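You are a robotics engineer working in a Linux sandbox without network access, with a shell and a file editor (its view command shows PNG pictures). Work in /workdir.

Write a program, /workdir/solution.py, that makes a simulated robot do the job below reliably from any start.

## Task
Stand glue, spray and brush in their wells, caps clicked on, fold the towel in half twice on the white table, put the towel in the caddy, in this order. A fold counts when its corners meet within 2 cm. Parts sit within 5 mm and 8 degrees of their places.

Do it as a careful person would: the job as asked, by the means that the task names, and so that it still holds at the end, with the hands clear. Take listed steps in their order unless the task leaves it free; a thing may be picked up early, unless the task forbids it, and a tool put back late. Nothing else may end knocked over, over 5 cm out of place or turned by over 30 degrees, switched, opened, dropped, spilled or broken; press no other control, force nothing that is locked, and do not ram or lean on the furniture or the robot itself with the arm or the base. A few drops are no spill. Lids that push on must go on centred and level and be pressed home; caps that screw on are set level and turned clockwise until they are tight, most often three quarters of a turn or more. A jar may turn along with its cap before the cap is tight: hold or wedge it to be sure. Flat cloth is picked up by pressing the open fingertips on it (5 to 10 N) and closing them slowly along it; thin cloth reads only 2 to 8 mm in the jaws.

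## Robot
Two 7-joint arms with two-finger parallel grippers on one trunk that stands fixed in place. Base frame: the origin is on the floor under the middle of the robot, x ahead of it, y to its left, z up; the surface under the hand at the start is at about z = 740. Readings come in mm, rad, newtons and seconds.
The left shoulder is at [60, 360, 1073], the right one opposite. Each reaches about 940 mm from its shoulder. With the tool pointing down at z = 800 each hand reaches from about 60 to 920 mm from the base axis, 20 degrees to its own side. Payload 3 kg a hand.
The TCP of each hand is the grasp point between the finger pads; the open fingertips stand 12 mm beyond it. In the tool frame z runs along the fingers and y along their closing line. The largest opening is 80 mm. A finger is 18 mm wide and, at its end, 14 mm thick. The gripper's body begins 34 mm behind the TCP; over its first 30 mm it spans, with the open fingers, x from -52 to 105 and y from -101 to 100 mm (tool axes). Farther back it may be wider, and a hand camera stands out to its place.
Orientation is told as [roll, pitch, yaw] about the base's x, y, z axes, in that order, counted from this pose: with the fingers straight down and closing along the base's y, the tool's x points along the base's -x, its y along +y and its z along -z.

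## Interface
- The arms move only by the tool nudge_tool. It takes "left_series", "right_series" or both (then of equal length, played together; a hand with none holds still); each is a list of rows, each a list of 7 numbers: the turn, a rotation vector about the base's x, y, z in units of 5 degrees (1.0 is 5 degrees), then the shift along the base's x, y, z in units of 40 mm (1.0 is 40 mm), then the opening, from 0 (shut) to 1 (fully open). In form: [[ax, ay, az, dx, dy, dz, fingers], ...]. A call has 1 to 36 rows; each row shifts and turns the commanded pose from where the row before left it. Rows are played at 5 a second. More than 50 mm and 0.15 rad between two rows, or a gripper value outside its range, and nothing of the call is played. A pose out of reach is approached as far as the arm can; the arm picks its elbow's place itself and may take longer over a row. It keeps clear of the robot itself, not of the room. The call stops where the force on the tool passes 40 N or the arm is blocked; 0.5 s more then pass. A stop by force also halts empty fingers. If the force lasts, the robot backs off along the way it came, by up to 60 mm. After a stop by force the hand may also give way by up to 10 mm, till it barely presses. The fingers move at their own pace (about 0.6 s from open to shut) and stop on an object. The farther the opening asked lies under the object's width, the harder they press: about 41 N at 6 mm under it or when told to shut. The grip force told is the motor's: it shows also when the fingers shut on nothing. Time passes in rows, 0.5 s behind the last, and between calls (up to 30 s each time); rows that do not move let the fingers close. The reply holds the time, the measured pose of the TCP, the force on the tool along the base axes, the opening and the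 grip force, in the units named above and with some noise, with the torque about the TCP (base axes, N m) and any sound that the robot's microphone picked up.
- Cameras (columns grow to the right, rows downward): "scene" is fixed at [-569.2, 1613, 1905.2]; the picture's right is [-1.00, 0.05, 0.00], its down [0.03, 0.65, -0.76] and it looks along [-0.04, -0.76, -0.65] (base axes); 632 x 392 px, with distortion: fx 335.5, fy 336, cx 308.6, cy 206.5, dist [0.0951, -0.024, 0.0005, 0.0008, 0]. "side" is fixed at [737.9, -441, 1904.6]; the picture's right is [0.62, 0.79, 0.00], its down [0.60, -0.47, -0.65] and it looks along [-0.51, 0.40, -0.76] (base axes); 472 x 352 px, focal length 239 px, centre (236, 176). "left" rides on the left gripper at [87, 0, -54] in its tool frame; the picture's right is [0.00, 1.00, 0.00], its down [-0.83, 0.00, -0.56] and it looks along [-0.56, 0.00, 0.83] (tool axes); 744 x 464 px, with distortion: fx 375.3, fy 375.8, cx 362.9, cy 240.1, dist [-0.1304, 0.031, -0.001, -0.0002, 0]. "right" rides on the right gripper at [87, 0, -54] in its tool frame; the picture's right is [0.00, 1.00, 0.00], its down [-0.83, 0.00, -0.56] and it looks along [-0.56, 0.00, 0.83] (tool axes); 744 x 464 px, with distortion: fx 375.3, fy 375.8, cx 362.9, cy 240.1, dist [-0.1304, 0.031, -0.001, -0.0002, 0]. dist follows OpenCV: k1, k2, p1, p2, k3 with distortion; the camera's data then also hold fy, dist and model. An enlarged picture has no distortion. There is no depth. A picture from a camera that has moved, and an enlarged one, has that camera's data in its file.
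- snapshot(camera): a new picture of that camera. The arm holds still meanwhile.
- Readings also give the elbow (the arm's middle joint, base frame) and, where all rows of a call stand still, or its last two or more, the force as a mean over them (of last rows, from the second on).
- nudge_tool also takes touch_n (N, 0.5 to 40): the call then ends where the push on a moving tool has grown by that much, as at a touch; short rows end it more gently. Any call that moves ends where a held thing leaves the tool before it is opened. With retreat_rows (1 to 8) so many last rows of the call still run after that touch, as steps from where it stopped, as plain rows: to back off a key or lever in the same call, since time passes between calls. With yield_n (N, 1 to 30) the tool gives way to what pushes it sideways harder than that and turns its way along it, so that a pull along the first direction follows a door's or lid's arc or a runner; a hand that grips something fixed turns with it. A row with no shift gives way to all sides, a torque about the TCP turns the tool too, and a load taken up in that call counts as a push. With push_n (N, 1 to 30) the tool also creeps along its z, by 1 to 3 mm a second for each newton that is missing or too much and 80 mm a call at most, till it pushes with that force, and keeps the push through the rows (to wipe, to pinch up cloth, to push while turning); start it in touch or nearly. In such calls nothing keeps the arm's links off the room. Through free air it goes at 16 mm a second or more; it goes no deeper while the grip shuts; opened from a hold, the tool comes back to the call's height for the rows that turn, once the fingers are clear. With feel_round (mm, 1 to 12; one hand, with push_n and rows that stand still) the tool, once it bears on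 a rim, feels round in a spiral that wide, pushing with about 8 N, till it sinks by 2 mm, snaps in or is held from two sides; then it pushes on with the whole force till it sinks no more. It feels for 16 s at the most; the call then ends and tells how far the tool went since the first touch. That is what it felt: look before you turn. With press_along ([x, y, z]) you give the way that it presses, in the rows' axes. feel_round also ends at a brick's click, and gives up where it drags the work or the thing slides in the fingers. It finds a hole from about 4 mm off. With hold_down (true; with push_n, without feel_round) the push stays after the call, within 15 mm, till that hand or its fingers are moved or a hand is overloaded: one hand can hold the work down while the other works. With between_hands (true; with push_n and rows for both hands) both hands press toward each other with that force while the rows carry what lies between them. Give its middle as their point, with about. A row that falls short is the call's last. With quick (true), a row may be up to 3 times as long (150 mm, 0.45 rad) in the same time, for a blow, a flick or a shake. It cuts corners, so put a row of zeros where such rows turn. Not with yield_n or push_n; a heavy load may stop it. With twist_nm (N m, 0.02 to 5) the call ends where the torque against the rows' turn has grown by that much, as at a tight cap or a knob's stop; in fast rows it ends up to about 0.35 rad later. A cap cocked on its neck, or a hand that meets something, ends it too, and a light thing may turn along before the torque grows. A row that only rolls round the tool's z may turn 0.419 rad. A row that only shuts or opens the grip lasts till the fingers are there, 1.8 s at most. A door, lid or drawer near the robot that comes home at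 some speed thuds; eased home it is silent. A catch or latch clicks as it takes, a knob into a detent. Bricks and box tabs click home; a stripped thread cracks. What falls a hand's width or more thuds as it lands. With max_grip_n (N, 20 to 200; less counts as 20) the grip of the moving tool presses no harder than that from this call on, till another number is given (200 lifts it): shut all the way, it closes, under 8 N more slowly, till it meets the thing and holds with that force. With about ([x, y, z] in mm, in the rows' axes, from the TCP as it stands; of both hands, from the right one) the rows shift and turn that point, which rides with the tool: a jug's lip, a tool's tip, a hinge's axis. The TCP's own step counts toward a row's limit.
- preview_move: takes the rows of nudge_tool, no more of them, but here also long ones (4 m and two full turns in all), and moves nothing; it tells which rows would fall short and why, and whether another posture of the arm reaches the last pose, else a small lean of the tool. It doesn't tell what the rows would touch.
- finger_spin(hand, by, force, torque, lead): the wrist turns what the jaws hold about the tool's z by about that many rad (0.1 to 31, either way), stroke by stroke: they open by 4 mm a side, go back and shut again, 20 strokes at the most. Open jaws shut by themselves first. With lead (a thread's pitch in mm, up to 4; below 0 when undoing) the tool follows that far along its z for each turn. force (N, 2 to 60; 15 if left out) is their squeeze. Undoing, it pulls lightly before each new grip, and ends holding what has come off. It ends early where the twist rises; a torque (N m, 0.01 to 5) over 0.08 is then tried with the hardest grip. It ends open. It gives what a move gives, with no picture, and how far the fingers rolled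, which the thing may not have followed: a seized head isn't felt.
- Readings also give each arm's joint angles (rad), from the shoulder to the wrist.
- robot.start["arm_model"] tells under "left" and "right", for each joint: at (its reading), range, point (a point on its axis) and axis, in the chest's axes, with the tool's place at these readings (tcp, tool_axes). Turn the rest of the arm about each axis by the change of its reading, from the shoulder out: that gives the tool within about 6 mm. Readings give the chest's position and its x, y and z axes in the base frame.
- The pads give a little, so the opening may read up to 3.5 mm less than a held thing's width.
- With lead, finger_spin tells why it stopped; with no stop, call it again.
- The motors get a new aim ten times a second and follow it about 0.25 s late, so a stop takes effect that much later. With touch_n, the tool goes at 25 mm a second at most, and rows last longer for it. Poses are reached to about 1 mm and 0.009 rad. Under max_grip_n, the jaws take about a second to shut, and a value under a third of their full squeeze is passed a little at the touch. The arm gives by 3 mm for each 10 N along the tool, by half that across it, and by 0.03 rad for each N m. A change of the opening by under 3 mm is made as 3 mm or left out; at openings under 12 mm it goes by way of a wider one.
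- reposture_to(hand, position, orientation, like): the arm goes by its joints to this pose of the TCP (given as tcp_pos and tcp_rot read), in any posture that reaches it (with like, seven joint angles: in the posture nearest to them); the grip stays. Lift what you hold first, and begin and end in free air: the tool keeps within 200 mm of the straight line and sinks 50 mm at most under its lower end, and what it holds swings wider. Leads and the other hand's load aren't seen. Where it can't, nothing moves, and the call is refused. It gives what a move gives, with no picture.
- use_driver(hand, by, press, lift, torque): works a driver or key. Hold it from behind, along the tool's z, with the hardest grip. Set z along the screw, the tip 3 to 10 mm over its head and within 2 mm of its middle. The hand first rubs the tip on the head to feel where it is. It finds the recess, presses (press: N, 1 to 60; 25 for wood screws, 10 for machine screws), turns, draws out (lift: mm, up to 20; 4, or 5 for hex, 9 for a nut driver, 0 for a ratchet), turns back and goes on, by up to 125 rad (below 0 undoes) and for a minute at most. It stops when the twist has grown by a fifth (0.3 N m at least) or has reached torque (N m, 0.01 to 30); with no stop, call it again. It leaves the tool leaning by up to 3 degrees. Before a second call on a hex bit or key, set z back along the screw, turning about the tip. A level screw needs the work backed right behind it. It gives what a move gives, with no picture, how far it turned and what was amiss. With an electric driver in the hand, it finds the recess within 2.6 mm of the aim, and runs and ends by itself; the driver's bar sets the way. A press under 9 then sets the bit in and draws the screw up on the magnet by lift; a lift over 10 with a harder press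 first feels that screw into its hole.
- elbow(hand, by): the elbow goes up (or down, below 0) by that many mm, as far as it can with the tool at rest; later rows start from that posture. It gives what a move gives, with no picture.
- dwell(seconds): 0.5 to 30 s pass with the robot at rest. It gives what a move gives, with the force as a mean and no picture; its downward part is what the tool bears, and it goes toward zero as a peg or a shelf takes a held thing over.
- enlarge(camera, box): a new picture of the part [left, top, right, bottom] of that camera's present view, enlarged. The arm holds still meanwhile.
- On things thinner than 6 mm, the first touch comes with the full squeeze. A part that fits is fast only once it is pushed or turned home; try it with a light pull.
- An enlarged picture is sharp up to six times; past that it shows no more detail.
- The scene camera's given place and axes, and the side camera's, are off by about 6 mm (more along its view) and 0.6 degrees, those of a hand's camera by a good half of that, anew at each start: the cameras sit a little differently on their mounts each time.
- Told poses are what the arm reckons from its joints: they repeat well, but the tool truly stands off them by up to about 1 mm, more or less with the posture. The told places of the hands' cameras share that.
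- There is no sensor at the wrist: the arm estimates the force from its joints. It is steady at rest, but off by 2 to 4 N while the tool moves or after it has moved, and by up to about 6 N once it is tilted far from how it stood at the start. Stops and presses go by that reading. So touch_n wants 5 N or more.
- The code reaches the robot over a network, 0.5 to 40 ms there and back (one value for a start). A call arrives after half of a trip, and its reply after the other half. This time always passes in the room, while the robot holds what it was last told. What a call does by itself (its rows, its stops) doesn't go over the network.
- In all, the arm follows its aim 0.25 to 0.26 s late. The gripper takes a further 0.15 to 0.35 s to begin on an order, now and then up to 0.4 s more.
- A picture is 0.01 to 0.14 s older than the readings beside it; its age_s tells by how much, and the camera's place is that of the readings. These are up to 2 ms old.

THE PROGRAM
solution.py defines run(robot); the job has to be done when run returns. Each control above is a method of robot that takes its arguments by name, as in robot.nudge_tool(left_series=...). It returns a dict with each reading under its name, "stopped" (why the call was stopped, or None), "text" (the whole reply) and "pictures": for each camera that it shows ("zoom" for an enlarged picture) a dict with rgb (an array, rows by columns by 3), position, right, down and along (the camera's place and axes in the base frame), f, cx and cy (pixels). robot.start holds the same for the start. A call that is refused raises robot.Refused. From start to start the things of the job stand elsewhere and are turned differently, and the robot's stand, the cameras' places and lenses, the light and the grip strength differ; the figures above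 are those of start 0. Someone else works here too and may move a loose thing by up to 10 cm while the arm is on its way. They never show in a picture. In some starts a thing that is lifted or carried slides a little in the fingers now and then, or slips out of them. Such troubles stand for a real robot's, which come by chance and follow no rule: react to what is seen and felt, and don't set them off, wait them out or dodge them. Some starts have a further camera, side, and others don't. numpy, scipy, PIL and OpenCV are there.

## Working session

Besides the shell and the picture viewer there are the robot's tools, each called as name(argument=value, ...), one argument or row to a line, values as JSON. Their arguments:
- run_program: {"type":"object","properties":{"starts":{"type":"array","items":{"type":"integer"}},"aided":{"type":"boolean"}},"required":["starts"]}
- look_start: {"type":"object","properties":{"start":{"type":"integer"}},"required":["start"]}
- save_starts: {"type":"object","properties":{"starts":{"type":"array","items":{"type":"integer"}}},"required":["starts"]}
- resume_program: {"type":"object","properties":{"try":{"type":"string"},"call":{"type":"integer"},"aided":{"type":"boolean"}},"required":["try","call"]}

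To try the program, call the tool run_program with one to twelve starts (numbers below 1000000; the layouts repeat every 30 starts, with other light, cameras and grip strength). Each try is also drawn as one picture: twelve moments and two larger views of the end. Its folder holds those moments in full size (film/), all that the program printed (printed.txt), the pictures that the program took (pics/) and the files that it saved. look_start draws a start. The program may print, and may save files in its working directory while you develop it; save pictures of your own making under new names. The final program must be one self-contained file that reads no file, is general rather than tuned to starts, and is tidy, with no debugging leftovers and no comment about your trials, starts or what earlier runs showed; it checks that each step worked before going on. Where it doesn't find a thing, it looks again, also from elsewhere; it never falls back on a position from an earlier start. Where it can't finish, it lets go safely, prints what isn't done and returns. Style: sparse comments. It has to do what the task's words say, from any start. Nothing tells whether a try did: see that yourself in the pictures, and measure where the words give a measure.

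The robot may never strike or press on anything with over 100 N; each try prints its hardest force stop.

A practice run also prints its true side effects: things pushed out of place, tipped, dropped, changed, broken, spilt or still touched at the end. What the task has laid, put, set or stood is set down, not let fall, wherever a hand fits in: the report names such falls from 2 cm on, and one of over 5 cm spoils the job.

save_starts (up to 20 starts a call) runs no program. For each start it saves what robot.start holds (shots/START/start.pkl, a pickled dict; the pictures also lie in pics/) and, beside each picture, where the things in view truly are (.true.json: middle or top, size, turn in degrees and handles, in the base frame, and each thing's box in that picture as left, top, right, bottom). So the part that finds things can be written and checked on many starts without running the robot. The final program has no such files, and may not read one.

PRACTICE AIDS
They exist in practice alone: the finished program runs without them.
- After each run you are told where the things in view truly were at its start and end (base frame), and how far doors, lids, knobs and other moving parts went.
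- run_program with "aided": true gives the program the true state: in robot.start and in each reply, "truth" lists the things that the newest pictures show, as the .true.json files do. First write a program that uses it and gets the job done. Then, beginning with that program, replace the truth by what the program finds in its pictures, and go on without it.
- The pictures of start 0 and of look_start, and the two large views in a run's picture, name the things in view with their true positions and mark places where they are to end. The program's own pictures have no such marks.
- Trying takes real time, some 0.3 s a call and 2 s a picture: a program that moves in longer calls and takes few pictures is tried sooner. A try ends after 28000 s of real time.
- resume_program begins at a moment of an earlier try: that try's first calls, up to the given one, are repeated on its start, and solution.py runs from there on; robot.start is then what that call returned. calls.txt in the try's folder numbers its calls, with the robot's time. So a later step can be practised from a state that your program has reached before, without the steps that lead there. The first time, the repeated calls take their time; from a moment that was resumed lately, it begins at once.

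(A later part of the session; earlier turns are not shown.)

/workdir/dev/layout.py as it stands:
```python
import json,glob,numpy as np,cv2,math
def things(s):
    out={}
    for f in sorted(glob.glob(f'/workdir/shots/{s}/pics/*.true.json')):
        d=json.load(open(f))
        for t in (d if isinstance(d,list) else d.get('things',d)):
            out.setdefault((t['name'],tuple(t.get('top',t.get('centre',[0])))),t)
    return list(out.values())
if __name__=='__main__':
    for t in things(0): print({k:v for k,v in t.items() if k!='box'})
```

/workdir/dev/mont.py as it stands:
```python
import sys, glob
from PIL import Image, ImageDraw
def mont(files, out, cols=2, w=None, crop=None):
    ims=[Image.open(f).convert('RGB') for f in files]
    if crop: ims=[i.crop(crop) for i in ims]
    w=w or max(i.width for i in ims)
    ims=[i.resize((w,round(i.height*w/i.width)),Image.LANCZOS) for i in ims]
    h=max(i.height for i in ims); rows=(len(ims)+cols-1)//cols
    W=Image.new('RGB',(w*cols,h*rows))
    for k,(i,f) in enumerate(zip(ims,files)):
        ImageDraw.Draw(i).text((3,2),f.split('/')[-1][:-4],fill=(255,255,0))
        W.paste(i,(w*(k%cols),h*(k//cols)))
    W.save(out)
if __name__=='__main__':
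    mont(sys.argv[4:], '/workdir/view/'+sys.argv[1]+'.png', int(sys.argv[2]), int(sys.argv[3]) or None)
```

```bash
cd /workdir; cat dev/old/d_stow_v1.py
```

```text
# ---------------------------------------------------------------- glue, spray, brush and caps

ORDER = ("glue", "spray", "brush", "glue cap", "spray cap")
GRIP_HEIGHT = {"glue": 55.0, "spray": 66.0, "brush": 62.0, "glue cap": 21.0, "spray cap": 26.0}


def hand_points(opening):
    """Points on the skin of the fingers, gripper, camera and wrist, in the tool's axes."""
    near = opening / 2
    boxes = [(-32, 32, -101, 101, -105, -34), (-53, -30, -19, 19, -82, -43), (30, 105, -22, 22, -80, -40), (-50, 50, -50, 50, -260, -105)]
    for s in (-1, 1):
        boxes += [(-9, 9, s * near, s * (near + 14), -10, TIP), (-11, 11, s * near, s * (near + 27), -34, -10)]
    points = []
    for box in boxes:
        lines = [np.linspace(a, b, 2 + int(abs(b - a) / 14)) for a, b in zip(box[::2], box[1::2])]
        grid = np.stack(np.meshgrid(*lines, indexing="ij"), -1)
        skin = np.ones(grid.shape[:3], bool)
        skin[1:-1, 1:-1, 1:-1] = False
        points.append(grid[skin])
    return np.vstack(points)


class Stower:
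    def __init__(self, rig):
        self.rig, self.caddy, self.hand = rig, None, "left"
        self.done, self.loose, self.calibrated = set(), {}, set()

    # ------------------------------------------------------------ looking

    def use(self, h):
        if h != self.hand:
            self.rig.park(self.hand)
            self.hand = h
        if h not in self.calibrated:
            self.calibrate()

    def vantages(self, target, wishes):
        """Pictures of a place, for each wish (yaw, tilt, distance) from as near that yaw as the arm allows."""
        rig, h, views, used = self.rig, self.hand, [], []
        for yaw, tilt, distance in wishes:
            for change in (0, -30, 30, -60, 60, -90, -120, 90):
                axes = tool(SIDE[h] * (yaw + change), tilt)
                p = target - distance * axes @ vec(-0.45, 0, 0.89) - axes @ LENS
                fresh = all(abs(yaw + change - a) > 50 or tilt != b for a, b in used)
                if fresh and 300 < norm((p - shoulder(h))[:2]) < 760 and rig.reaches(h, rig.route(h, rig.aim[h], (p, axes), 910)):
                    rig.travel(h, p, axes, FULL)
                    views.append(rig.look(h))
                    used.append((yaw + change, tilt))
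                    break
        return views

    def seek_caddy(self):
        rig, h = self.rig, self.hand
        for x, y in ((470, 180), (540, 380), (500, -50), (620, 200), (400, 450), (500, -300)):
            for view in self.vantages(vec(x, y, TABLE), [(0, 28, 500)]):
                self.caddy = find_caddy(view)
                if self.caddy:
                    return
        raise Failed("the caddy was not found")

    def calibrate(self):
        for _ in range(3):
            if not self.caddy:
                self.seek_caddy()
            views = self.vantages(self.caddy.place((0, 40, FLOOR)), [(0, 28, 330), (0, 0, 320), (-90, 0, 320)])
            result = calibrate(views, self.caddy) if len(views) > 1 else None
            if result:
                self.rig.mount[self.hand], self.caddy = result
                self.calibrated.add(self.hand)
                return
            self.caddy = None
        raise Failed("the caddy could not be measured")

    def standing(self):
        return {name: stowed(name, self.caddy, name + " cap" in self.done) for name in WELLS if name in self.done}

    def survey(self, attempt=0):
        """Finds the caddy again, checks what is stowed and finds what is loose."""
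        for _ in range(3):
            yaw = -40 * (attempt % 3)
            views = self.vantages(self.caddy.place((0, 40, BLOCK)), [(yaw, 0, 330 + 50 * attempt), (yaw - 75, 0, 330 + 50 * attempt)])
            fits = [self.caddy.refined(view) for view in views]
            if fits and all(fits) and norm(fits[0].pose[:2] - fits[-1].pose[:2]) < 5:
                break
            self.seek_caddy()
        else:
            raise Failed("the caddy could not be measured")
        self.caddy = Caddy(np.mean([fit.pose for fit in fits], 0))
        blank = [np.zeros_like(view.open) for view in views]
        for name in WELLS:
            yaws = range(0, 180, 15) if name == "brush" else [0]
            options = {(): 0.35, (name,): max(agreement(stowed(name, self.caddy, False, yaw), views, blank) for yaw in yaws)}
            if name in SHOULDERS:
                options[name, name + " cap"] = agreement(stowed(name, self.caddy, True), views, blank)
            log('  stowed?', name, np.round(list(options.values()), 2))
            self.done = self.done - {name, name + " cap"} | set(max(options, key=options.get))
        self.loose = {}
        for name in ORDER:
            if name not in self.done:
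                thing = find_thing(name, views, self.caddy, self.others())
                if thing:
                    self.loose[name] = thing
                log('  found', name, thing and (thing.place((0, 0, thing.height / 2)).round(1), round(thing.lean())))

    def others(self, but=None):
        return [thing for name, thing in (self.standing() | self.loose).items() if name != but]

    # ------------------------------------------------------------ planning

    def headroom(self, points, things, margin=3.0):
        """How far the points stay above the table, the caddy and the things."""
        points = points[points[:, 2] < 900]
        if not len(points):
            return 50.0
        under = self.caddy.level(points, margin)
        if things:
            discs = np.vstack([thing.discs() for thing in things])
            over = np.linalg.norm(points[:, None, :2] - discs[:, :2], axis=2) < discs[:, 3] + margin + 5
            under = np.maximum(under, (over * discs[:, 2]).max(1))
        return float((points[:, 2] - under).min())

    def room(self, pose, opening, things, margin=3.0):
        return self.headroom(pose[0] + hand_points(opening) @ pose[1].T, things, margin)

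    def grasp(self, thing, axes):
        """The hand's place for a grip on the thing with these axes."""
        p = thing.place((0, 0, GRIP_HEIGHT[thing.name]))
        if thing.lean() > 45:
            lowest = (hand_points(0)[:, 2] > -11) * (hand_points(0) @ axes[2])
            rise = max(0, thing.p[2] - thing.radius + 2 - lowest.min() - p[2])
            p = p - axes[:, 2] * rise / -axes[2, 2]
        return p, axes

    def goal(self, name):
        """Where the thing's foot ends, and how far above that it first meets something."""
        if name in WELLS:
            return self.caddy.well(name), BLOCK - FLOOR
        bottle = self.standing()[name.split()[0]]
        return bottle.place((0, 0, SHOULDERS[bottle.name])), bottle.height - SHOULDERS[bottle.name]

    def options(self, thing, h):
        """Grips and the hand's poses at the goal, the most promising first."""
        foot, _ = self.goal(thing.name)
        jaw = 2 * thing.radius + 18
        things = self.others(thing.name)
        easy = [heading(p - shoulder(h)) - 20 * SIDE[h] for p in (thing.p, foot)]
        lying = thing.lean() > 45
        if lying:
            grips = [(0.3 * (15 + tilt), tool(heading(thing.axes[:, 2]) + 180, tilt)) for tilt in (-15, -8)]
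        else:
            grips = [(abs(a) / 60, tool(easy[0] + a)) for a in range(-105, 106, 15)]
        found = []
        for cost, axes in grips:
            pick = self.grasp(thing, axes)
            rooms = [self.room(pick, jaw, things, margin) for margin in (2, 9)]
            if rooms[0] < 1:
                continue
            cost += 2 * (rooms[1] < 1)
            yaw, tilt, _ = angles(h, *pick)
            for a in range(-180, 180, 15) if lying else range(-105, 106, 15):
                end = tool(easy[1] + a, tilt + 90 * lying)
                place = (foot + end @ axes.T @ (pick[0] - thing.p), end)
                strain = abs(wrap(easy[1] + a - heading(foot - shoulder(h)))) if lying else abs(a)
                if not lying or strain < 125:
                    found.append((cost + (abs(strain - 70) / 30 if lying else strain / 60 + abs(easy[1] + a - yaw) / 60), pick, place))
        things = [other for other in things if other.name != thing.name.split()[0]]
        for strict in (True, False):
            for _, pick, place in sorted(found, key=lambda option: option[0]):
                if (self.room(place, jaw, things, 9) > 5) == strict and self.room(place, jaw, things) > 2:
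                    yield pick, place

    def plan(self, thing):
        rig = self.rig
        for h in (self.hand, OTHER[self.hand]):
            for pick, place in itertools.islice(self.options(thing, h), 14):
                poses = rig.route(h, rig.aim[h], pick, 910) + rig.route(h, pick, place, 910)
                if rig.reaches(h, poses):
                    return h, pick, place
        raise Failed(f"no way to take the {thing.name} to its place")

    # ------------------------------------------------------------ handling

    def pose(self):
        return self.rig.pos(self.hand), self.rig.axes(self.hand)

    def take(self, thing, pick):
        """Looks once more from just above, grips, and returns the thing as it is held."""
        rig, h, name = self.rig, self.hand, thing.name
        rise = thing.discs()[:, 2].max() + TIP + 22 - pick[0][2]
        rig.travel(h, pick[0] + max(rise, 50) * UP, pick[1], 2 * thing.radius + 18)
        view = rig.look(h)
        hidden = covered(view, self.others(name))
        moves = np.diag([3, 3, 0, 0, 0, 0.05 * (thing.lean() > 45)])
        seen = thing.refined(view, moves, thing.place((0, 0, thing.middle)), hidden)
        log('  pre', name, (seen.p - thing.p).round(1), round(agreement(seen, [view], [hidden]), 2))
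        if agreement(seen, [view], [hidden]) < 0.5:
            raise Failed(f"the {name} is no longer where it was seen")
        p, axes = self.grasp(seen, seen.axes @ thing.axes.T @ pick[1])
        rig.move(h, at(p, seen.discs()[:, 2].max() + TIP + 6), axes, speed=80)
        if rig.move(h, p + rig.aim[h][0] - rig.pos(h), touch_n=8):
            raise Failed(f"the fingers met something beside the {name}")
        rig.grip(h, 0)
        if not self.holds(seen):
            raise Failed(f"the fingers missed the {name}")
        view = rig.look(h)
        return self.by_foot(seen.refined(view, self.play_in_hand(3, 0.03, 0.008), self.pose()[0]), view)

    def holds(self, thing):
        return -4 < self.rig.width(self.hand) - 2 * thing.radius < 2.5

    def play_in_hand(self, level, upward, swing):
        """The shifts and turns that are likely for a thing between the pads."""
        axes = self.pose()[1]
        moves = np.zeros((4, 6))
        moves[:3, :3] = 1.5 * axes[:, 1], level * unit(np.cross(axes[:, 1], UP)), upward * UP
        moves[3, 3:] = swing * axes[:, 1]
        return moves

    def by_foot(self, held, view):
        return held.refined(view, np.c_[held.axes[:, :2].T, np.zeros((2, 3))], held.p, span=(-1, 12))

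    def gauge(self, held, view):
        """The held thing as it sits in the fingers now."""
        if not self.holds(held):
            raise Failed(f"the {held.name} slipped out")
        pivot, blank = self.pose()[0], np.zeros_like(view.open)
        moves = self.play_in_hand(1, 1, math.radians(1))[1:]
        sunk = BLOCK - held.p[2] + 15 if held.name in WELLS else -1

        def score(q):
            return held.moved(q @ moves, pivot).match(view, blank)[0] * (1 - 0.003 * (abs(q[0]) + abs(q[2])))

        start = max((vec(0, -d, 0) for d in range(0, 26, 2)), key=score)
        now = held.moved(climb(score, start, (2, 2, 4), 2)[0] @ moves, pivot)
        now = now.refined(view, self.play_in_hand(1, 3, 0.03), pivot, span=(sunk, 200))
        log('  gauge', (now.p - held.p).round(1), round(np.degrees(norm(twist(held.axes, now.axes))), 1), round(agreement(now, [view], [blank]), 2))
        if norm(now.p - held.p) < 3 and norm(twist(held.axes, now.axes)) < 0.06:
            return held
        log('NOTE slid', (now.p - held.p).round(0), round(np.degrees(norm(twist(held.axes, now.axes)))))
        return self.by_foot(now, view) if sunk < 0 else now

    def carry(self, held, place):
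        """Takes it, as low as is safe, to where the camera sees both it and its place."""
        rig, h = self.rig, self.hand
        start = self.pose()
        things = self.others(held.name)
        body = (held.place(np.vstack([corners for _, corners in held.parts])) - start[0]) @ start[1]
        skin = np.vstack([hand_points(2 * held.radius), body])
        p, axes = place[0] + (self.goal(held.name)[1] + 26) * UP, place[1]
        if axes[2, 2] > -0.7:
            p = max((p + d * axes[:, 1] - 65 * at(axes[:, 2], 0) for d in (-55, 55)),
                    key=lambda q: self.headroom(q + skin @ axes.T, things, 15))
        for height in np.arange(max(start[0][2] + 15, p[2]), 950, 10):
            poses = rig.route(h, start, (p, axes), height)
            steps = [(a[0] + f * (b[0] - a[0]), spun(f * twist(a[1], b[1])) @ a[1])
                     for a, b in zip(poses, poses[1:]) for f in np.linspace(0, 1, 7)]
            if all(self.headroom(q + skin @ turned.T, things, 8) > 22 for q, turned in steps) and rig.reaches(h, poses):
                break
        rig.travel(h, p, axes, height=height, speed=130, spin=0.11)
        return held.carried(start, self.pose())

    def target(self, held, view):
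        """Where the held thing's foot is to end, from a close picture."""
        name = held.name
        if name in WELLS:
            caddy = self.caddy.centred(view, name, covered(view, [held, *self.others(name)]))
            if caddy is None:
                caddy = self.caddy.refined(view) or find_caddy(view)
                log('NOTE no well', caddy and (caddy.pose - self.caddy.pose).round(1))
            self.caddy = caddy or self.caddy
            return self.caddy.well(name)
        bottle = self.standing()[name.split()[0]]
        hidden = covered(view, [held])
        seen = bottle.refined(view, np.diag([1.5, 1.5, 0, 0, 0, 0]), bottle.p, hidden, span=(55, 200))
        log('  bottle', (seen.p - bottle.p).round(1), round(agreement(seen, [view], [hidden]), 2))
        return seen.place((0, 0, SHOULDERS[bottle.name]))

    def steer(self, held, foot, gaps):
        """Brings the held thing upright over a place in steps, each making good the arm's lag."""
        rig, h = self.rig, self.hand
        for k, gap in enumerate(gaps):
            start = self.pose()
            spin = spun(np.cross(held.axes[:, 2], UP))
            lag = at(rig.aim[h][0] - start[0], 0) * (k > 0)
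            wish = foot + gap * UP + spin @ (start[0] - held.p) + lag
            far = norm(wish - start[0]) > 30
            stop = rig.move(h, wish, spin @ (rig.aim[h][1] if k else start[1]), **({"speed": 70} if far else {"touch_n": 9}))
            held = held.carried(start, self.pose())
            if stop:
                break
        log('  off', (held.p - foot).round(1), round(held.lean(), 1))
        return held

    def lower(self, held, foot, force):
        rig, h, start = self.rig, self.hand, self.pose()
        rig.shift(h, (foot[2] - held.p[2] - 0.3 * force) * UP, touch_n=force, speed=20 if force < 10 else 10)
        log('  left', round(held.carried(start, self.pose()).p[2] - foot[2], 1))
        return held.carried(start, self.pose())

    def seat(self, held):
        rig, h, name = self.rig, self.hand, held.name
        view = rig.look(h)
        held = self.gauge(held, view)
        tr(rig, name)
        foot, entry = self.target(held, view), self.goal(name)[1]
        show(view, [held], self.caddy, 'hover')
        clicks = rig.clicks
        held = self.lower(self.steer(held, foot, (entry + 17, entry + 9, entry + 3)), foot, 9)
        if held.p[2] > foot[2] + 4 and rig.clicks == clicks:
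            view = rig.look(h)
            held = self.gauge(held, view)
            show(view, [held], self.caddy, 'stuck')
            tr(rig, name)
        if held.p[2] > foot[2] + 6 and rig.clicks == clicks:
            start = self.pose()
            rig.play([{h: (), "rows": 10}], push_n=8, feel_round=4, press_along=[0, 0, -1])
            held = held.carried(start, self.pose())
            log('  left F', round(held.p[2] - foot[2], 1))
        for force in (14, 22, 30) if name not in WELLS else ():
            if rig.clicks == clicks:
                held = self.lower(held, foot, force)
        rig.play([{h: (None, None, 2 * held.radius + 12), "rows": 3, "slow": True}])
        rig.move(h, None, None, 2 * held.radius + 26 if name == "brush" else None)
        rig.move(h, at(rig.aim[h][0], 900), speed=100)

    def run(self):
        rig = self.rig
        rig.park("right")
        self.use("left")
        tries = dict.fromkeys(ORDER, 0)
        while True:
            self.survey()
            name = next((name for name in ORDER if name not in self.done), None)
            if name is None:
                return
            tries[name] += 1
            if tries[name] > 3:
                raise Failed(f"the {name} could not be put in place")
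            log('=== ', name)
            try:
                if name not in self.loose:
                    raise Failed(f"the {name} was not found")
                thing = self.loose[name]
                h, pick, place = self.plan(thing)
                log('  plan', h, angles(h, *pick).round(), angles(h, *place).round())
                self.use(h)
                self.seat(self.carry(self.take(thing, pick), place))
            except Failed as trouble:
                log('TROUBLE', trouble)
                tr(rig, name)
                rig.move(self.hand, None, None, min(FULL, rig.width(self.hand) + 25))
                rig.move(self.hand, at(rig.aim[self.hand][0], max(910, rig.aim[self.hand][0][2])), speed=100)
```

```bash
cd /workdir; grep -v "^#" runs/075*/log.txt | cut -c1-200; ls runs/075*/; python3 dev/mont.py a 3 500 runs/075*/top_*.jpg runs/075*/pic_*.png
```

```text
VAR 0 {'at': 'crease2'}
   own [[400, -67, 753], [407, -69, 748], [400, -70, 749], [397, -76, 745]] open 0.26 top 761.0 {}
SHEET 1 area 0.27 [164. 165.] [ 473. -144.] [10.  5.  3.  4.]
REL before spread 12 / 13 [[0, 2, 13], [7, 0, 8], [0, 0, 9], [-3, -6, 5]] [80.0, 80.0]
ACT crease2
PUSH 2 [np.float64(10.0)]
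REL nipped spread 19 / 19 [[8, 4, 9], [3, 1, 7], [-3, -1, 7], [-7, -7, 5]] [3.2, 80.0]
REL low spread 19 / 19 [[8, 6, 8], [3, 0, 8], [-3, 0, 8], [-7, -6, 5]] [2.9, 80.0]
REL hang spread 26 / 32 [[-8, 9, 60], [16, -4, 42], [2, 4, 39], [-2, -5, 41]] [2.9, 80.0]
REL laid spread 29 / 29 [[15, 8, 2], [3, -5, 1], [-3, 5, 1], [-3, -15, 6]] [2.9, 80.0]
   own [[443, -24, 742], [432, -37, 741], [425, -28, 742], [425, -48, 745]] open 0.25 top 773.0 {}
SHEET 2 area 0.24 [158. 165.] [ 497. -105.] [12.  6.  5. 19.]
REL after spread 30 / 30 [[14, 8, 2], [4, -4, 1], [-4, 4, 2], [-4, -16, 5]] [79.7, 80.0]
calls.txt
film
film.png
log.txt
pic_019_nip.png
pic_023_low_left.png
pic_027_hang_left.png
pics
printed.txt
solution.py
top_01.jpg
top_02.jpg
```

View /workdir/view/a.png

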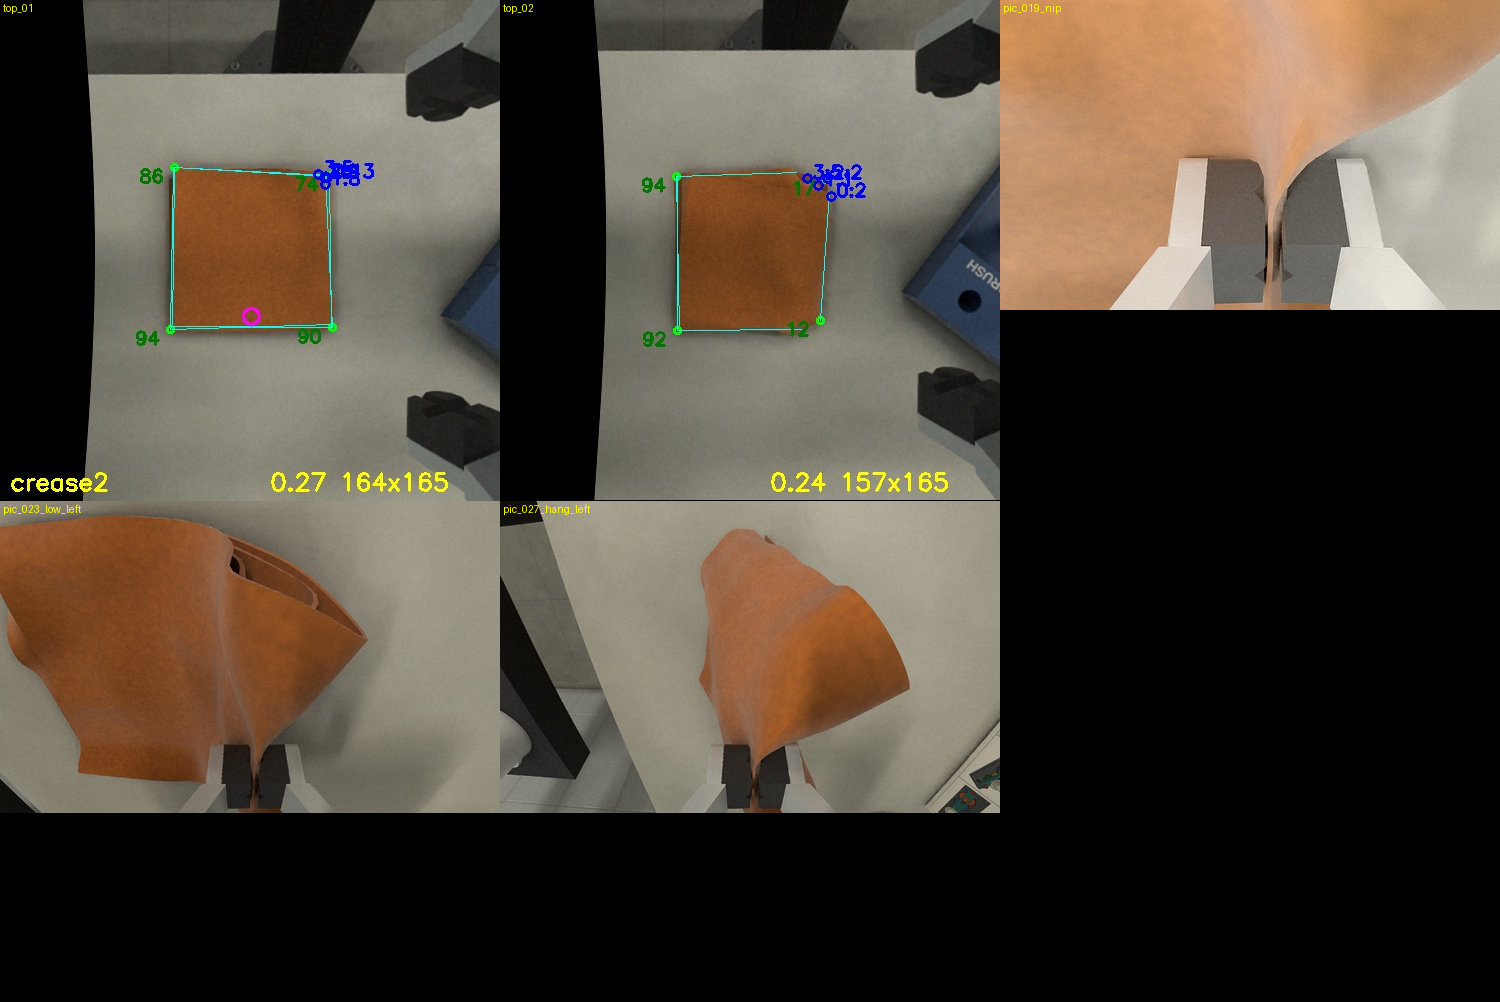

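resume_program(
  try="074_start12",
  call=173,
  aided=true,
)

```text
start 12: the program ran to its end; ended at 334 s after 35 calls; force stops 0; side effects: none; picture: runs/076_start12/film.png
truly, at the start (base frame, mm): glue stick middle [477.0, 154.0, 786.0], turned -128.0 degrees; bed spray middle [551.0, 250.0, 792.0], turned -128.0 degrees; nozzle brush middle [422.0, 275.0, 752.0], turned -38.0 degrees; glue cap middle [504.0, 287.0, 757.0], turned -128.0 degrees; spray cap middle [429.0, 190.0, 760.0], turned -128.0 degrees; towel middle [514.0, -253.0, 767.0], its own corners [[471.0, -273.0, 744.0], [550.0, -341.0, 757.0], [459.0, -308.0, 757.0], [521.0, -135.0, 741.0]], 19% lying open; white table top [696.0, -283.0, 740.0], turned -90.0 degrees; caddy top [471.0, 236.0, 744.0], turned -128.0 degrees; caddy middle [495.0, 218.0, 756.0], turned -128.0 degrees; box leaflet middle [985.0, 57.0, 873.0], turned -90.0 degrees; winder leaflet middle [985.0, -393.0, 873.0], turned -90.0 degrees
truly, at the end (base frame, mm): glue stick middle [477.0, 154.0, 786.0], turned -128.0 degrees; bed spray middle [551.0, 250.0, 792.0], turned -128.0 degrees; nozzle brush middle [422.0, 275.0, 752.0], turned -38.0 degrees; glue cap middle [504.0, 287.0, 757.0], turned -128.0 degrees; spray cap middle [429.0, 190.0, 760.0], turned -128.0 degrees; towel middle [454.0, -101.0, 751.0], its own corners [[572.0, -89.0, 742.0], [475.0, -162.0, 742.0], [557.0, -117.0, 741.0], [563.0, -84.0, 742.0]], 27% lying open; white table top [696.0, -283.0, 740.0], turned -90.0 degrees; caddy top [471.0, 236.0, 744.0], turned -128.0 degrees; caddy middle [495.0, 218.0, 756.0], turned -128.0 degrees; folded teal t-shirt middle [511.0, -741.0, 771.0], turned -89.0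 degrees; folded teal t-shirt middle [519.0, -737.0, 750.0], turned -91.0 degrees
```

resume_program(
  try="074_start12",
  call=173,
  aided=true,
)

```text
start 12: the program ran to its end; ended at 342 s after 36 calls; force stops 0; side effects: none; picture: runs/077_start12/film.png
truly, at the start (base frame, mm): glue stick middle [477.0, 154.0, 786.0], turned -128.0 degrees; bed spray middle [551.0, 250.0, 792.0], turned -128.0 degrees; nozzle brush middle [422.0, 275.0, 752.0], turned -38.0 degrees; glue cap middle [504.0, 287.0, 757.0], turned -128.0 degrees; spray cap middle [429.0, 190.0, 760.0], turned -128.0 degrees; towel middle [514.0, -253.0, 767.0], its own corners [[471.0, -273.0, 744.0], [550.0, -341.0, 757.0], [459.0, -308.0, 757.0], [521.0, -135.0, 741.0]], 19% lying open; white table top [696.0, -283.0, 740.0], turned -90.0 degrees; caddy top [471.0, 236.0, 744.0], turned -128.0 degrees; caddy middle [495.0, 218.0, 756.0], turned -128.0 degrees; box leaflet middle [985.0, 57.0, 873.0], turned -90.0 degrees; winder leaflet middle [985.0, -393.0, 873.0], turned -90.0 degrees
truly, at the end (base frame, mm): glue stick middle [477.0, 154.0, 786.0], turned -128.0 degrees; bed spray middle [551.0, 250.0, 792.0], turned -128.0 degrees; nozzle brush middle [422.0, 275.0, 752.0], turned -38.0 degrees; glue cap middle [504.0, 287.0, 757.0], turned -128.0 degrees; spray cap middle [429.0, 190.0, 760.0], turned -128.0 degrees; towel middle [475.0, -99.0, 760.0], its own corners [[374.0, -71.0, 742.0], [440.0, -55.0, 741.0], [391.0, -71.0, 744.0], [375.0, -68.0, 741.0]], 21% lying open; white table top [696.0, -283.0, 740.0], turned -90.0 degrees; caddy top [471.0, 236.0, 744.0], turned -128.0 degrees; folded teal t-shirt middle [511.0, -741.0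, 771.0], turned -89.0 degrees; caddy middle [495.0, 218.0, 756.0], turned -128.0 degrees; folded teal t-shirt middle [519.0, -737.0, 750.0], turned -91.0 degrees
```

resume_program(
  try="074_start12",
  call=173,
  aided=true,
)

```text
start 12: the program ran to its end; ended at 341 s after 36 calls; force stops 0; side effects: none; picture: runs/078_start12/film.png
truly, at the start (base frame, mm): glue stick middle [477.0, 154.0, 786.0], turned -128.0 degrees; bed spray middle [551.0, 250.0, 792.0], turned -128.0 degrees; nozzle brush middle [422.0, 275.0, 752.0], turned -38.0 degrees; glue cap middle [504.0, 287.0, 757.0], turned -128.0 degrees; spray cap middle [429.0, 190.0, 760.0], turned -128.0 degrees; towel middle [514.0, -253.0, 767.0], its own corners [[471.0, -273.0, 744.0], [550.0, -341.0, 757.0], [459.0, -308.0, 757.0], [521.0, -135.0, 741.0]], 19% lying open; white table top [696.0, -283.0, 740.0], turned -90.0 degrees; caddy top [471.0, 236.0, 744.0], turned -128.0 degrees; caddy middle [495.0, 218.0, 756.0], turned -128.0 degrees; box leaflet middle [985.0, 57.0, 873.0], turned -90.0 degrees; winder leaflet middle [985.0, -393.0, 873.0], turned -90.0 degrees
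truly, at the end (base frame, mm): glue stick middle [477.0, 154.0, 786.0], turned -128.0 degrees; bed spray middle [551.0, 250.0, 792.0], turned -128.0 degrees; nozzle brush middle [422.0, 275.0, 752.0], turned -38.0 degrees; glue cap middle [504.0, 287.0, 757.0], turned -128.0 degrees; spray cap middle [429.0, 190.0, 760.0], turned -128.0 degrees; towel middle [482.0, -87.0, 748.0], its own corners [[416.0, -160.0, 758.0], [426.0, -148.0, 745.0], [430.0, -153.0, 745.0], [431.0, -183.0, 749.0]], 28% lying open; white table top [696.0, -283.0, 740.0], turned -90.0 degrees; caddy top [471.0, 236.0, 744.0], turned -128.0 degrees; caddy middle [495.0, 218.0, 756.0], turned -128.0 degrees; folded teal t-shirt middle [511.0, -741.0, 771.0], turned -89.0 degrees; folded teal t-shirt middle [519.0, -737.0, 750.0], turned -91.0 degrees
```

```bash
cd /workdir; for r in 076 077 078; do grep -v "^#" runs/$r*/log.txt | grep -v "own\|SHEET\|ACT" | cut -c1-200; done; python3 dev/mont.py a 4 400 $(for r in 076 077 078; do ls runs/$r*/pic_*.png runs/$r*/top_02.jpg; done)
```

```text
VAR 1 {'at': 'stack'}
REL before spread 12 / 13 [[0, 2, 13], [7, 0, 8], [0, 0, 9], [-3, -6, 5]] [80.0, 80.0]
PUSH 2 [np.float64(10.2)]
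REL nipped spread 25 / 35 [[6, 2, 31], [-14, 16, 6], [2, -2, 6], [-2, -4, 20]] [3.2, 80.0]
REL low spread 40 / 74 [[6, 2, 74], [-24, 28, 12], [2, -2, 50], [-2, -6, 63]] [3.2, 80.0]
REL hang spread 93 / 271 [[6, 2, 264], [-22, 86, 8], [2, -2, 239], [-2, -4, 253]] [3.2, 80.0]
REL laid spread 94 / 138 [[13, 0, 102], [-61, -58, 1], [-5, 0, 83], [5, 5, 93]] [2.9, 80.0]
CRASH  self.stand_by("left") |     ~~~~~~~~~~~~~^^^^^^^^ |   File "solution.py", line 962, in stand_by |     self.rig.travel(h, p, tool(-90 * SIDE[h]), FULL, height=930) |     ~~~~~~~~~~~~~~~^^^^^^^^^
VAR 2 {'at': 'centre'}
REL before spread 12 / 13 [[0, 2, 13], [7, 0, 8], [0, 0, 9], [-3, -6, 5]] [80.0, 80.0]
PUSH 2 [np.float64(9.3)]
REL nipped spread 12 / 13 [[0, 4, 13], [6, 0, 8], [0, 0, 9], [-4, -6, 6]] [4.2, 80.0]
REL low spread 12 / 13 [[0, 3, 13], [6, 1, 8], [0, -1, 9], [-3, -7, 6]] [3.8, 80.0]
REL hang spread 75 / 75 [[-72, 4, 66], [3, 4, 59], [1, -4, 50], [-1, -12, 55]] [3.8, 80.0]
REL laid spread 70 / 70 [[-12, 0, 4], [56, 12, 1], [8, -2, 4], [-8, 0, 4]] [3.5, 80.0]
CRASH  self.stand_by("left") |     ~~~~~~~~~~~~~^^^^^^^^ |   File "solution.py", line 962, in stand_by |     self.rig.travel(h, p, tool(-90 * SIDE[h]), FULL, height=930) |     ~~~~~~~~~~~~~~~^^^^^^^^^
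VAR 3 {'at': 'crease1'}
REL before spread 12 / 13 [[0, 2, 13], [7, 0, 8], [0, 0, 9], [-3, -6, 5]] [80.0, 80.0]
PUSH 2 [np.float64(9.0)]
REL nipped spread 13 / 13 [[0, 0, 13], [7, 0, 8], [0, 0, 8], [-3, -8, 5]] [1.9, 80.0]
REL low spread 12 / 13 [[0, 0, 13], [7, 0, 8], [0, 0, 8], [-3, -6, 5]] [1.9, 80.0]
REL hang spread 95 / 99 [[-8, -34, 35], [14, 34, 10], [8, 37, 11], [-8, -57, 37]] [1.9, 80.0]
REL laid spread 35 / 36 [[-11, -4, 19], [-2, 8, 5], [2, 4, 6], [3, -26, 10]] [1.9, 80.0]
CRASH  self.stand_by("left") |     ~~~~~~~~~~~~~^^^^^^^^ |   File "solution.py", line 962, in stand_by |     self.rig.travel(h, p, tool(-90 * SIDE[h]), FULL, height=930) |     ~~~~~~~~~~~~~~~^^^^^^^^^ls: cannot access 'runs/076*/top_02.jpg': No such file or directory
ls: cannot access 'runs/077*/top_02.jpg': No such file or directory
ls: cannot access 'runs/078*/top_02.jpg': No such file or directory
```

View /workdir/view/a.png

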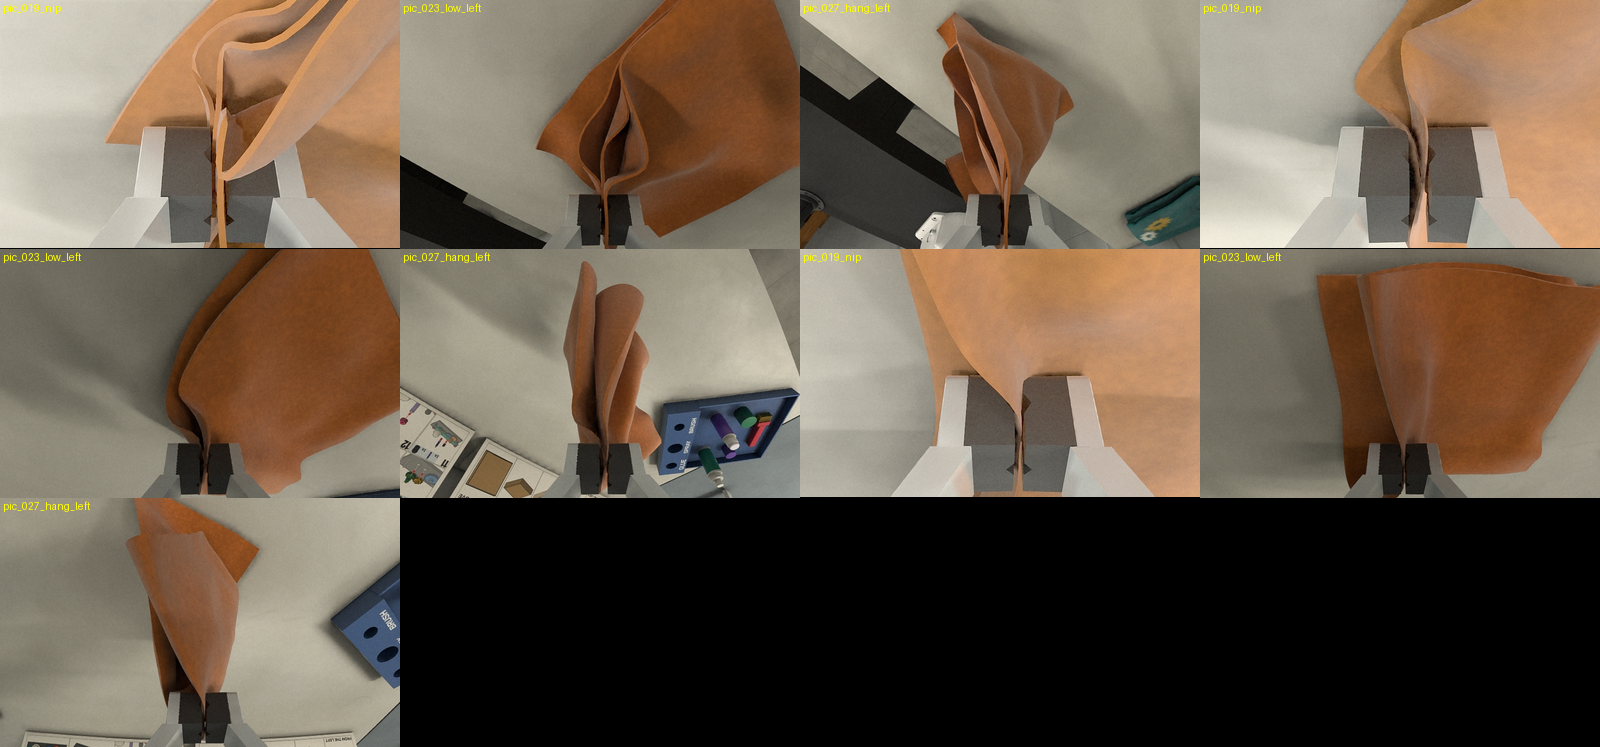

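```bash
cd /workdir; grep "^#" runs/075*/log.txt | sed -n 10,24p | cut -c1-200; cat dev/layout2.py; python3 dev/layout2.py; ls shots | tr '\n' ' '
```

```text
#10 nudge_tool w1.2 t296.9 | R [450.2, -480.8, 979.7] r[0, 0, 90] F[0.9, 2.4, -1.4] w80.0 g0
#11 nudge_tool w1.8 t300.9 | L [539.4, -142.7, 769.9] r[0, 0, -90] F[0.6, 0.4, 1.8] w51.8 g0
#12 nudge_tool w1.2 t302.0 | L [538.8, -143.2, 757.1] r[0, 0, -90] F[0.1, 0.8, 2.0] w51.8 g0
#13 nudge_tool w1.3 t302.7 | L [539.1, -143.5, 755.5] r[0, 0, -90] F[-0.8, 1.5, 6.8] w52.2 g0
#14 nudge_tool w1.2 t303.5 | L [539.2, -143.5, 755.3] r[0, 0, -90] F[-1.4, 1.8, 10.1] w52.2 g1
#15 nudge_tool w1.2 t304.2 | L [539.3, -143.5, 755.1] r[0, 0, -90] F[-1.8, 2.2, 11.8] w52.2 g1
#16 nudge_tool w4.8 t305.9 | L [540.6, -144.2, 755.4] r[0, 0, -90] F[0.2, -0.2, 10.9] w3.2 g41
#17 nudge_tool w3.2 t307.1 | L [540.0, -143.7, 755.7] r[0, 0, -90] F[0.4, -0.5, 6.4] w3.2 g41
#18 snapshot w0.8 {'camera': 'scene'}
#19 enlarge w0.8 {'camera': 'left', 'box': [273, 250, 453, 460]}
#20 nudge_tool w4.3 t308.7 | L [514.1, -142.7, 799.0] r[0, 0, -90] F[-1.3, -0.3, 0.8] w2.9 g41
#21 snapshot w0.8 {'camera': 'scene'}
#22 dwell w2.1 t309.8 | L [514.3, -142.8, 799.2] r[0, 0, -90] F[-1.3, -0.3, 0.9] w2.9 g41 | R [449.8, -480.3, 979.3] r[0, 0, 90] F[1.4, 1.5, -0.9] w80.0 g0
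#23 snapshot w0.9 {'camera': 'left'}
#24 nudge_tool w6.2 t312.2 | L [484.1, -142.4, 934.3] r[0, 0, -90] F[-0.1, 0.8, 0.4] w2.9 g41
exec(open('/workdir/dev/layout.py').read().split("if __name__")[0])
import pickle
ims=[]
for s in range(30):
    T=things(s); im=np.full((450,750,3),60,np.uint8)
    def px(p): return (int((750-p[1])/2),int((1100-p[0])/2))
    def rect(c,size,yaw,col,fill=-1):
        a=math.radians(yaw); R=np.array([[math.cos(a),-math.sin(a)],[math.sin(a),math.cos(a)]])
        P=[np.array(c[:2])+R@(np.array(size[:2])*np.array(k)/2) for k in ((1,1),(1,-1),(-1,-1),(-1,1))]
        cv2.fillPoly(im,[np.array([px(p) for p in P])],col); return np.array(P)
    line=f'{s:2d} '
    for t in T:
        if t['name']=='white table': rect(t['top'],t['size'],t['yaw'],(230,230,230)); line+=f"edge {t['top'][0]-395:.0f} ty {t['top'][1]:.0f} "
    for t in T:
        n=t['name']
        if n=='white table' or (n=='caddy' and 'top' in t): continue
        if n=='towel':
            cv2.fillPoly(im,[np.array([px(p) for p in t['corners']])],(0,128,255)); line+=f" towel {t['centre'][:2]}"; continue
        if 'size' not in t or 'centre' not in t: line+=' ?'+n; continue
        if n in('glue stick','bed spray','nozzle brush','glue cap','spray cap'): continue
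        P=rect(t['centre'],t['size'],t.get('yaw',0),(160,60,0) if n=='caddy' else (0,160,0))
        if n=='caddy':
            c=[u for u in T if u['name']=='caddy' and 'top' in u][0]
            line+=f" caddy {c['top'][:2]} yaw {c['yaw']:.0f} ymin {P[:,1].min():.0f}"
            cv2.circle(im,px(np.array(c['top'][:2])+143*np.array([-math.sin(math.radians(c['yaw'])),math.cos(math.radians(c['yaw']))])),8,(0,0,255),-1)
        elif P[:,1].min()<300: line+=f" [{n} x{P[:,0].min():.0f}..{P[:,0].max():.0f} y{P[:,1].min():.0f}..{P[:,1].max():.0f} z{t['foot_top_z'][1]:.0f}]"
    cv2.circle(im,px((60,360)),387,(0,0,255),1); cv2.circle(im,px((60,-360)),387,(255,0,0),1); cv2.circle(im,px((60,-360)),150,(255,0,0),1)
    cv2.putText(im,str(s),(10,440),0,1.5,(0,255,255),3)
    ims.append(cv2.resize(im,(375,225),interpolation=cv2.INTER_AREA)); print(line)
cv2.imwrite('/workdir/view/a.png',np.vstack([np.hstack(ims[k:k+5]) for k in range(0,30,5)]))
 0 edge 251 ty -183  towel [480.0, -156.0] caddy [480.0, 129.0] yaw 7 ymin 7 [box leaflet x838..1032 y-53..367 z1005]
 1 edge 251 ty -233  towel [453.0, -236.0] caddy [461.0, 220.0] yaw 127 ymin 30
 2 edge 251 ty -333  towel [454.0, -276.0] caddy [457.0, 165.0] yaw -133 ymin -32 [winder leaflet x838..1032 y-653..-233 z1005] [box leaflet x838..1032 y-203..217 z1005]
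 3 edge 251 ty -233  towel [467.0, -154.0] caddy [424.0, 41.0] yaw 8 ymin -83
 4 edge 251 ty -333  towel [459.0, -289.0] caddy [397.0, 94.0] yaw -97 ymin -36
 5 edge 301 ty -183  towel [531.0, -126.0] caddy [539.0, 390.0] yaw 141 ymin 188
 6 edge 301 ty -283  towel [477.0, -239.0] caddy [548.0, 102.0] yaw 84 ymin -19
 7 edge 251 ty -183  towel [466.0, -181.0] caddy [470.0, 284.0] yaw 165 ymin 91
 8 edge 351 ty -283  towel [586.0, -267.0] caddy [629.0, 24.0] yaw 1 ymin -88
 9 edge 251 ty -183  towel [431.0, -160.0] caddy [477.0, 267.0] yaw 85 ymin 148 [winder leaflet x838..1032 y-503..-83 z1005] [box leaflet x838..1032 y-53..367 z1005]
10 edge 251 ty -183  towel [415.0, -184.0] caddy [509.0, 303.0] yaw 174 ymin 122
11 edge 301 ty -133  towel [515.0, -121.0] caddy [468.0, 179.0] yaw -14 ymin 46 [winder leaflet x888..1082 y-453..-33 z1005]
12 edge 301 ty -283  towel [514.0, -253.0] caddy [471.0, 236.0] yaw -128 ymin 45 [box leaflet x888..1082 y-153..267 z1005] [winder leaflet x888..1082 y-603..-183 z1005]
13 edge 251 ty -134  towel [480.0, -170.0] caddy [389.0, 223.0] yaw -21 ymin 81
14 edge 251 ty -233  towel [466.0, -280.0] caddy [629.0, 150.0] yaw 69 ymin 8 [winder leaflet x838..1032 y-553..-133 z1005] [box leaflet x838..1032 y-103..317 z1005]
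15 edge 251 ty -333  towel [471.0, -377.0] caddy [503.0, 101.0] yaw 13 ymin -31 [winder leaflet x838..1032 y-653..-233 z1005]
16 edge 251 ty -283  towel [436.0, -273.0] caddy [461.0, 104.0] yaw -14 ymin -29
17 edge 351 ty -283  towel [550.0, -275.0] caddy [637.0, 154.0] yaw 156 ymin -47
18 edge 351 ty -333  towel [586.0, -317.0] caddy [609.0, 52.0] yaw 75 ymin -83
19 edge 251 ty -233  towel [439.0, -152.0] caddy [520.0, 318.0] yaw 163 ymin 123 [box leaflet x838..1032 y-103..317 z1005]
20 edge 251 ty -233  towel [458.0, -222.0] caddy [423.0, 280.0] yaw -176 ymin 103 [box leaflet x838..1032 y-103..317 z1005]
21 edge 251 ty -233  towel [437.0, -252.0] caddy [451.0, 188.0] yaw -127 ymin -2 [winder leaflet x838..1032 y-553..-133 z1005]
22 edge 251 ty -183  towel [452.0, -137.0] [winder leaflet x838..1032 y-503..-83 z1005] caddy [607.0, 249.0] yaw 84 ymin 128 [box leaflet x838..1032 y-53..367 z1005]
23 edge 251 ty -134  towel [434.0, -120.0] caddy [460.0, 327.0] yaw 163 ymin 132 [box leaflet x838..1032 y-3..417 z1005]
24 edge 251 ty -283  towel [457.0, -262.0] caddy [461.0, 90.0] yaw -20 ymin -51 [box leaflet x838..1032 y-153..267 z1005] [winder leaflet x838..1032 y-603..-183 z1005]
25 edge 251 ty -233  towel [466.0, -269.0] caddy [443.0, 211.0] yaw -99 ymin 75 [winder leaflet x838..1032 y-553..-133 z1005]
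26 edge 351 ty -283  towel [566.0, -277.0] caddy [566.0, 139.0] yaw -96 ymin 12
27 edge 251 ty -333  towel [446.0, -291.0] caddy [630.0, 152.0] yaw 104 ymin 4
28 edge 301 ty -283  towel [518.0, -308.0] caddy [626.0, 251.0] yaw 137 ymin 52
29 edge 251 ty -333  towel [450.0, -352.0] caddy [517.0, 195.0] yaw 155 ymin -5
0 1 10 11 12 13 14 15 16 17 18 19 2 20 21 22 23 24 25 26 27 28 29 3 4 5 6 7 8 9 
```

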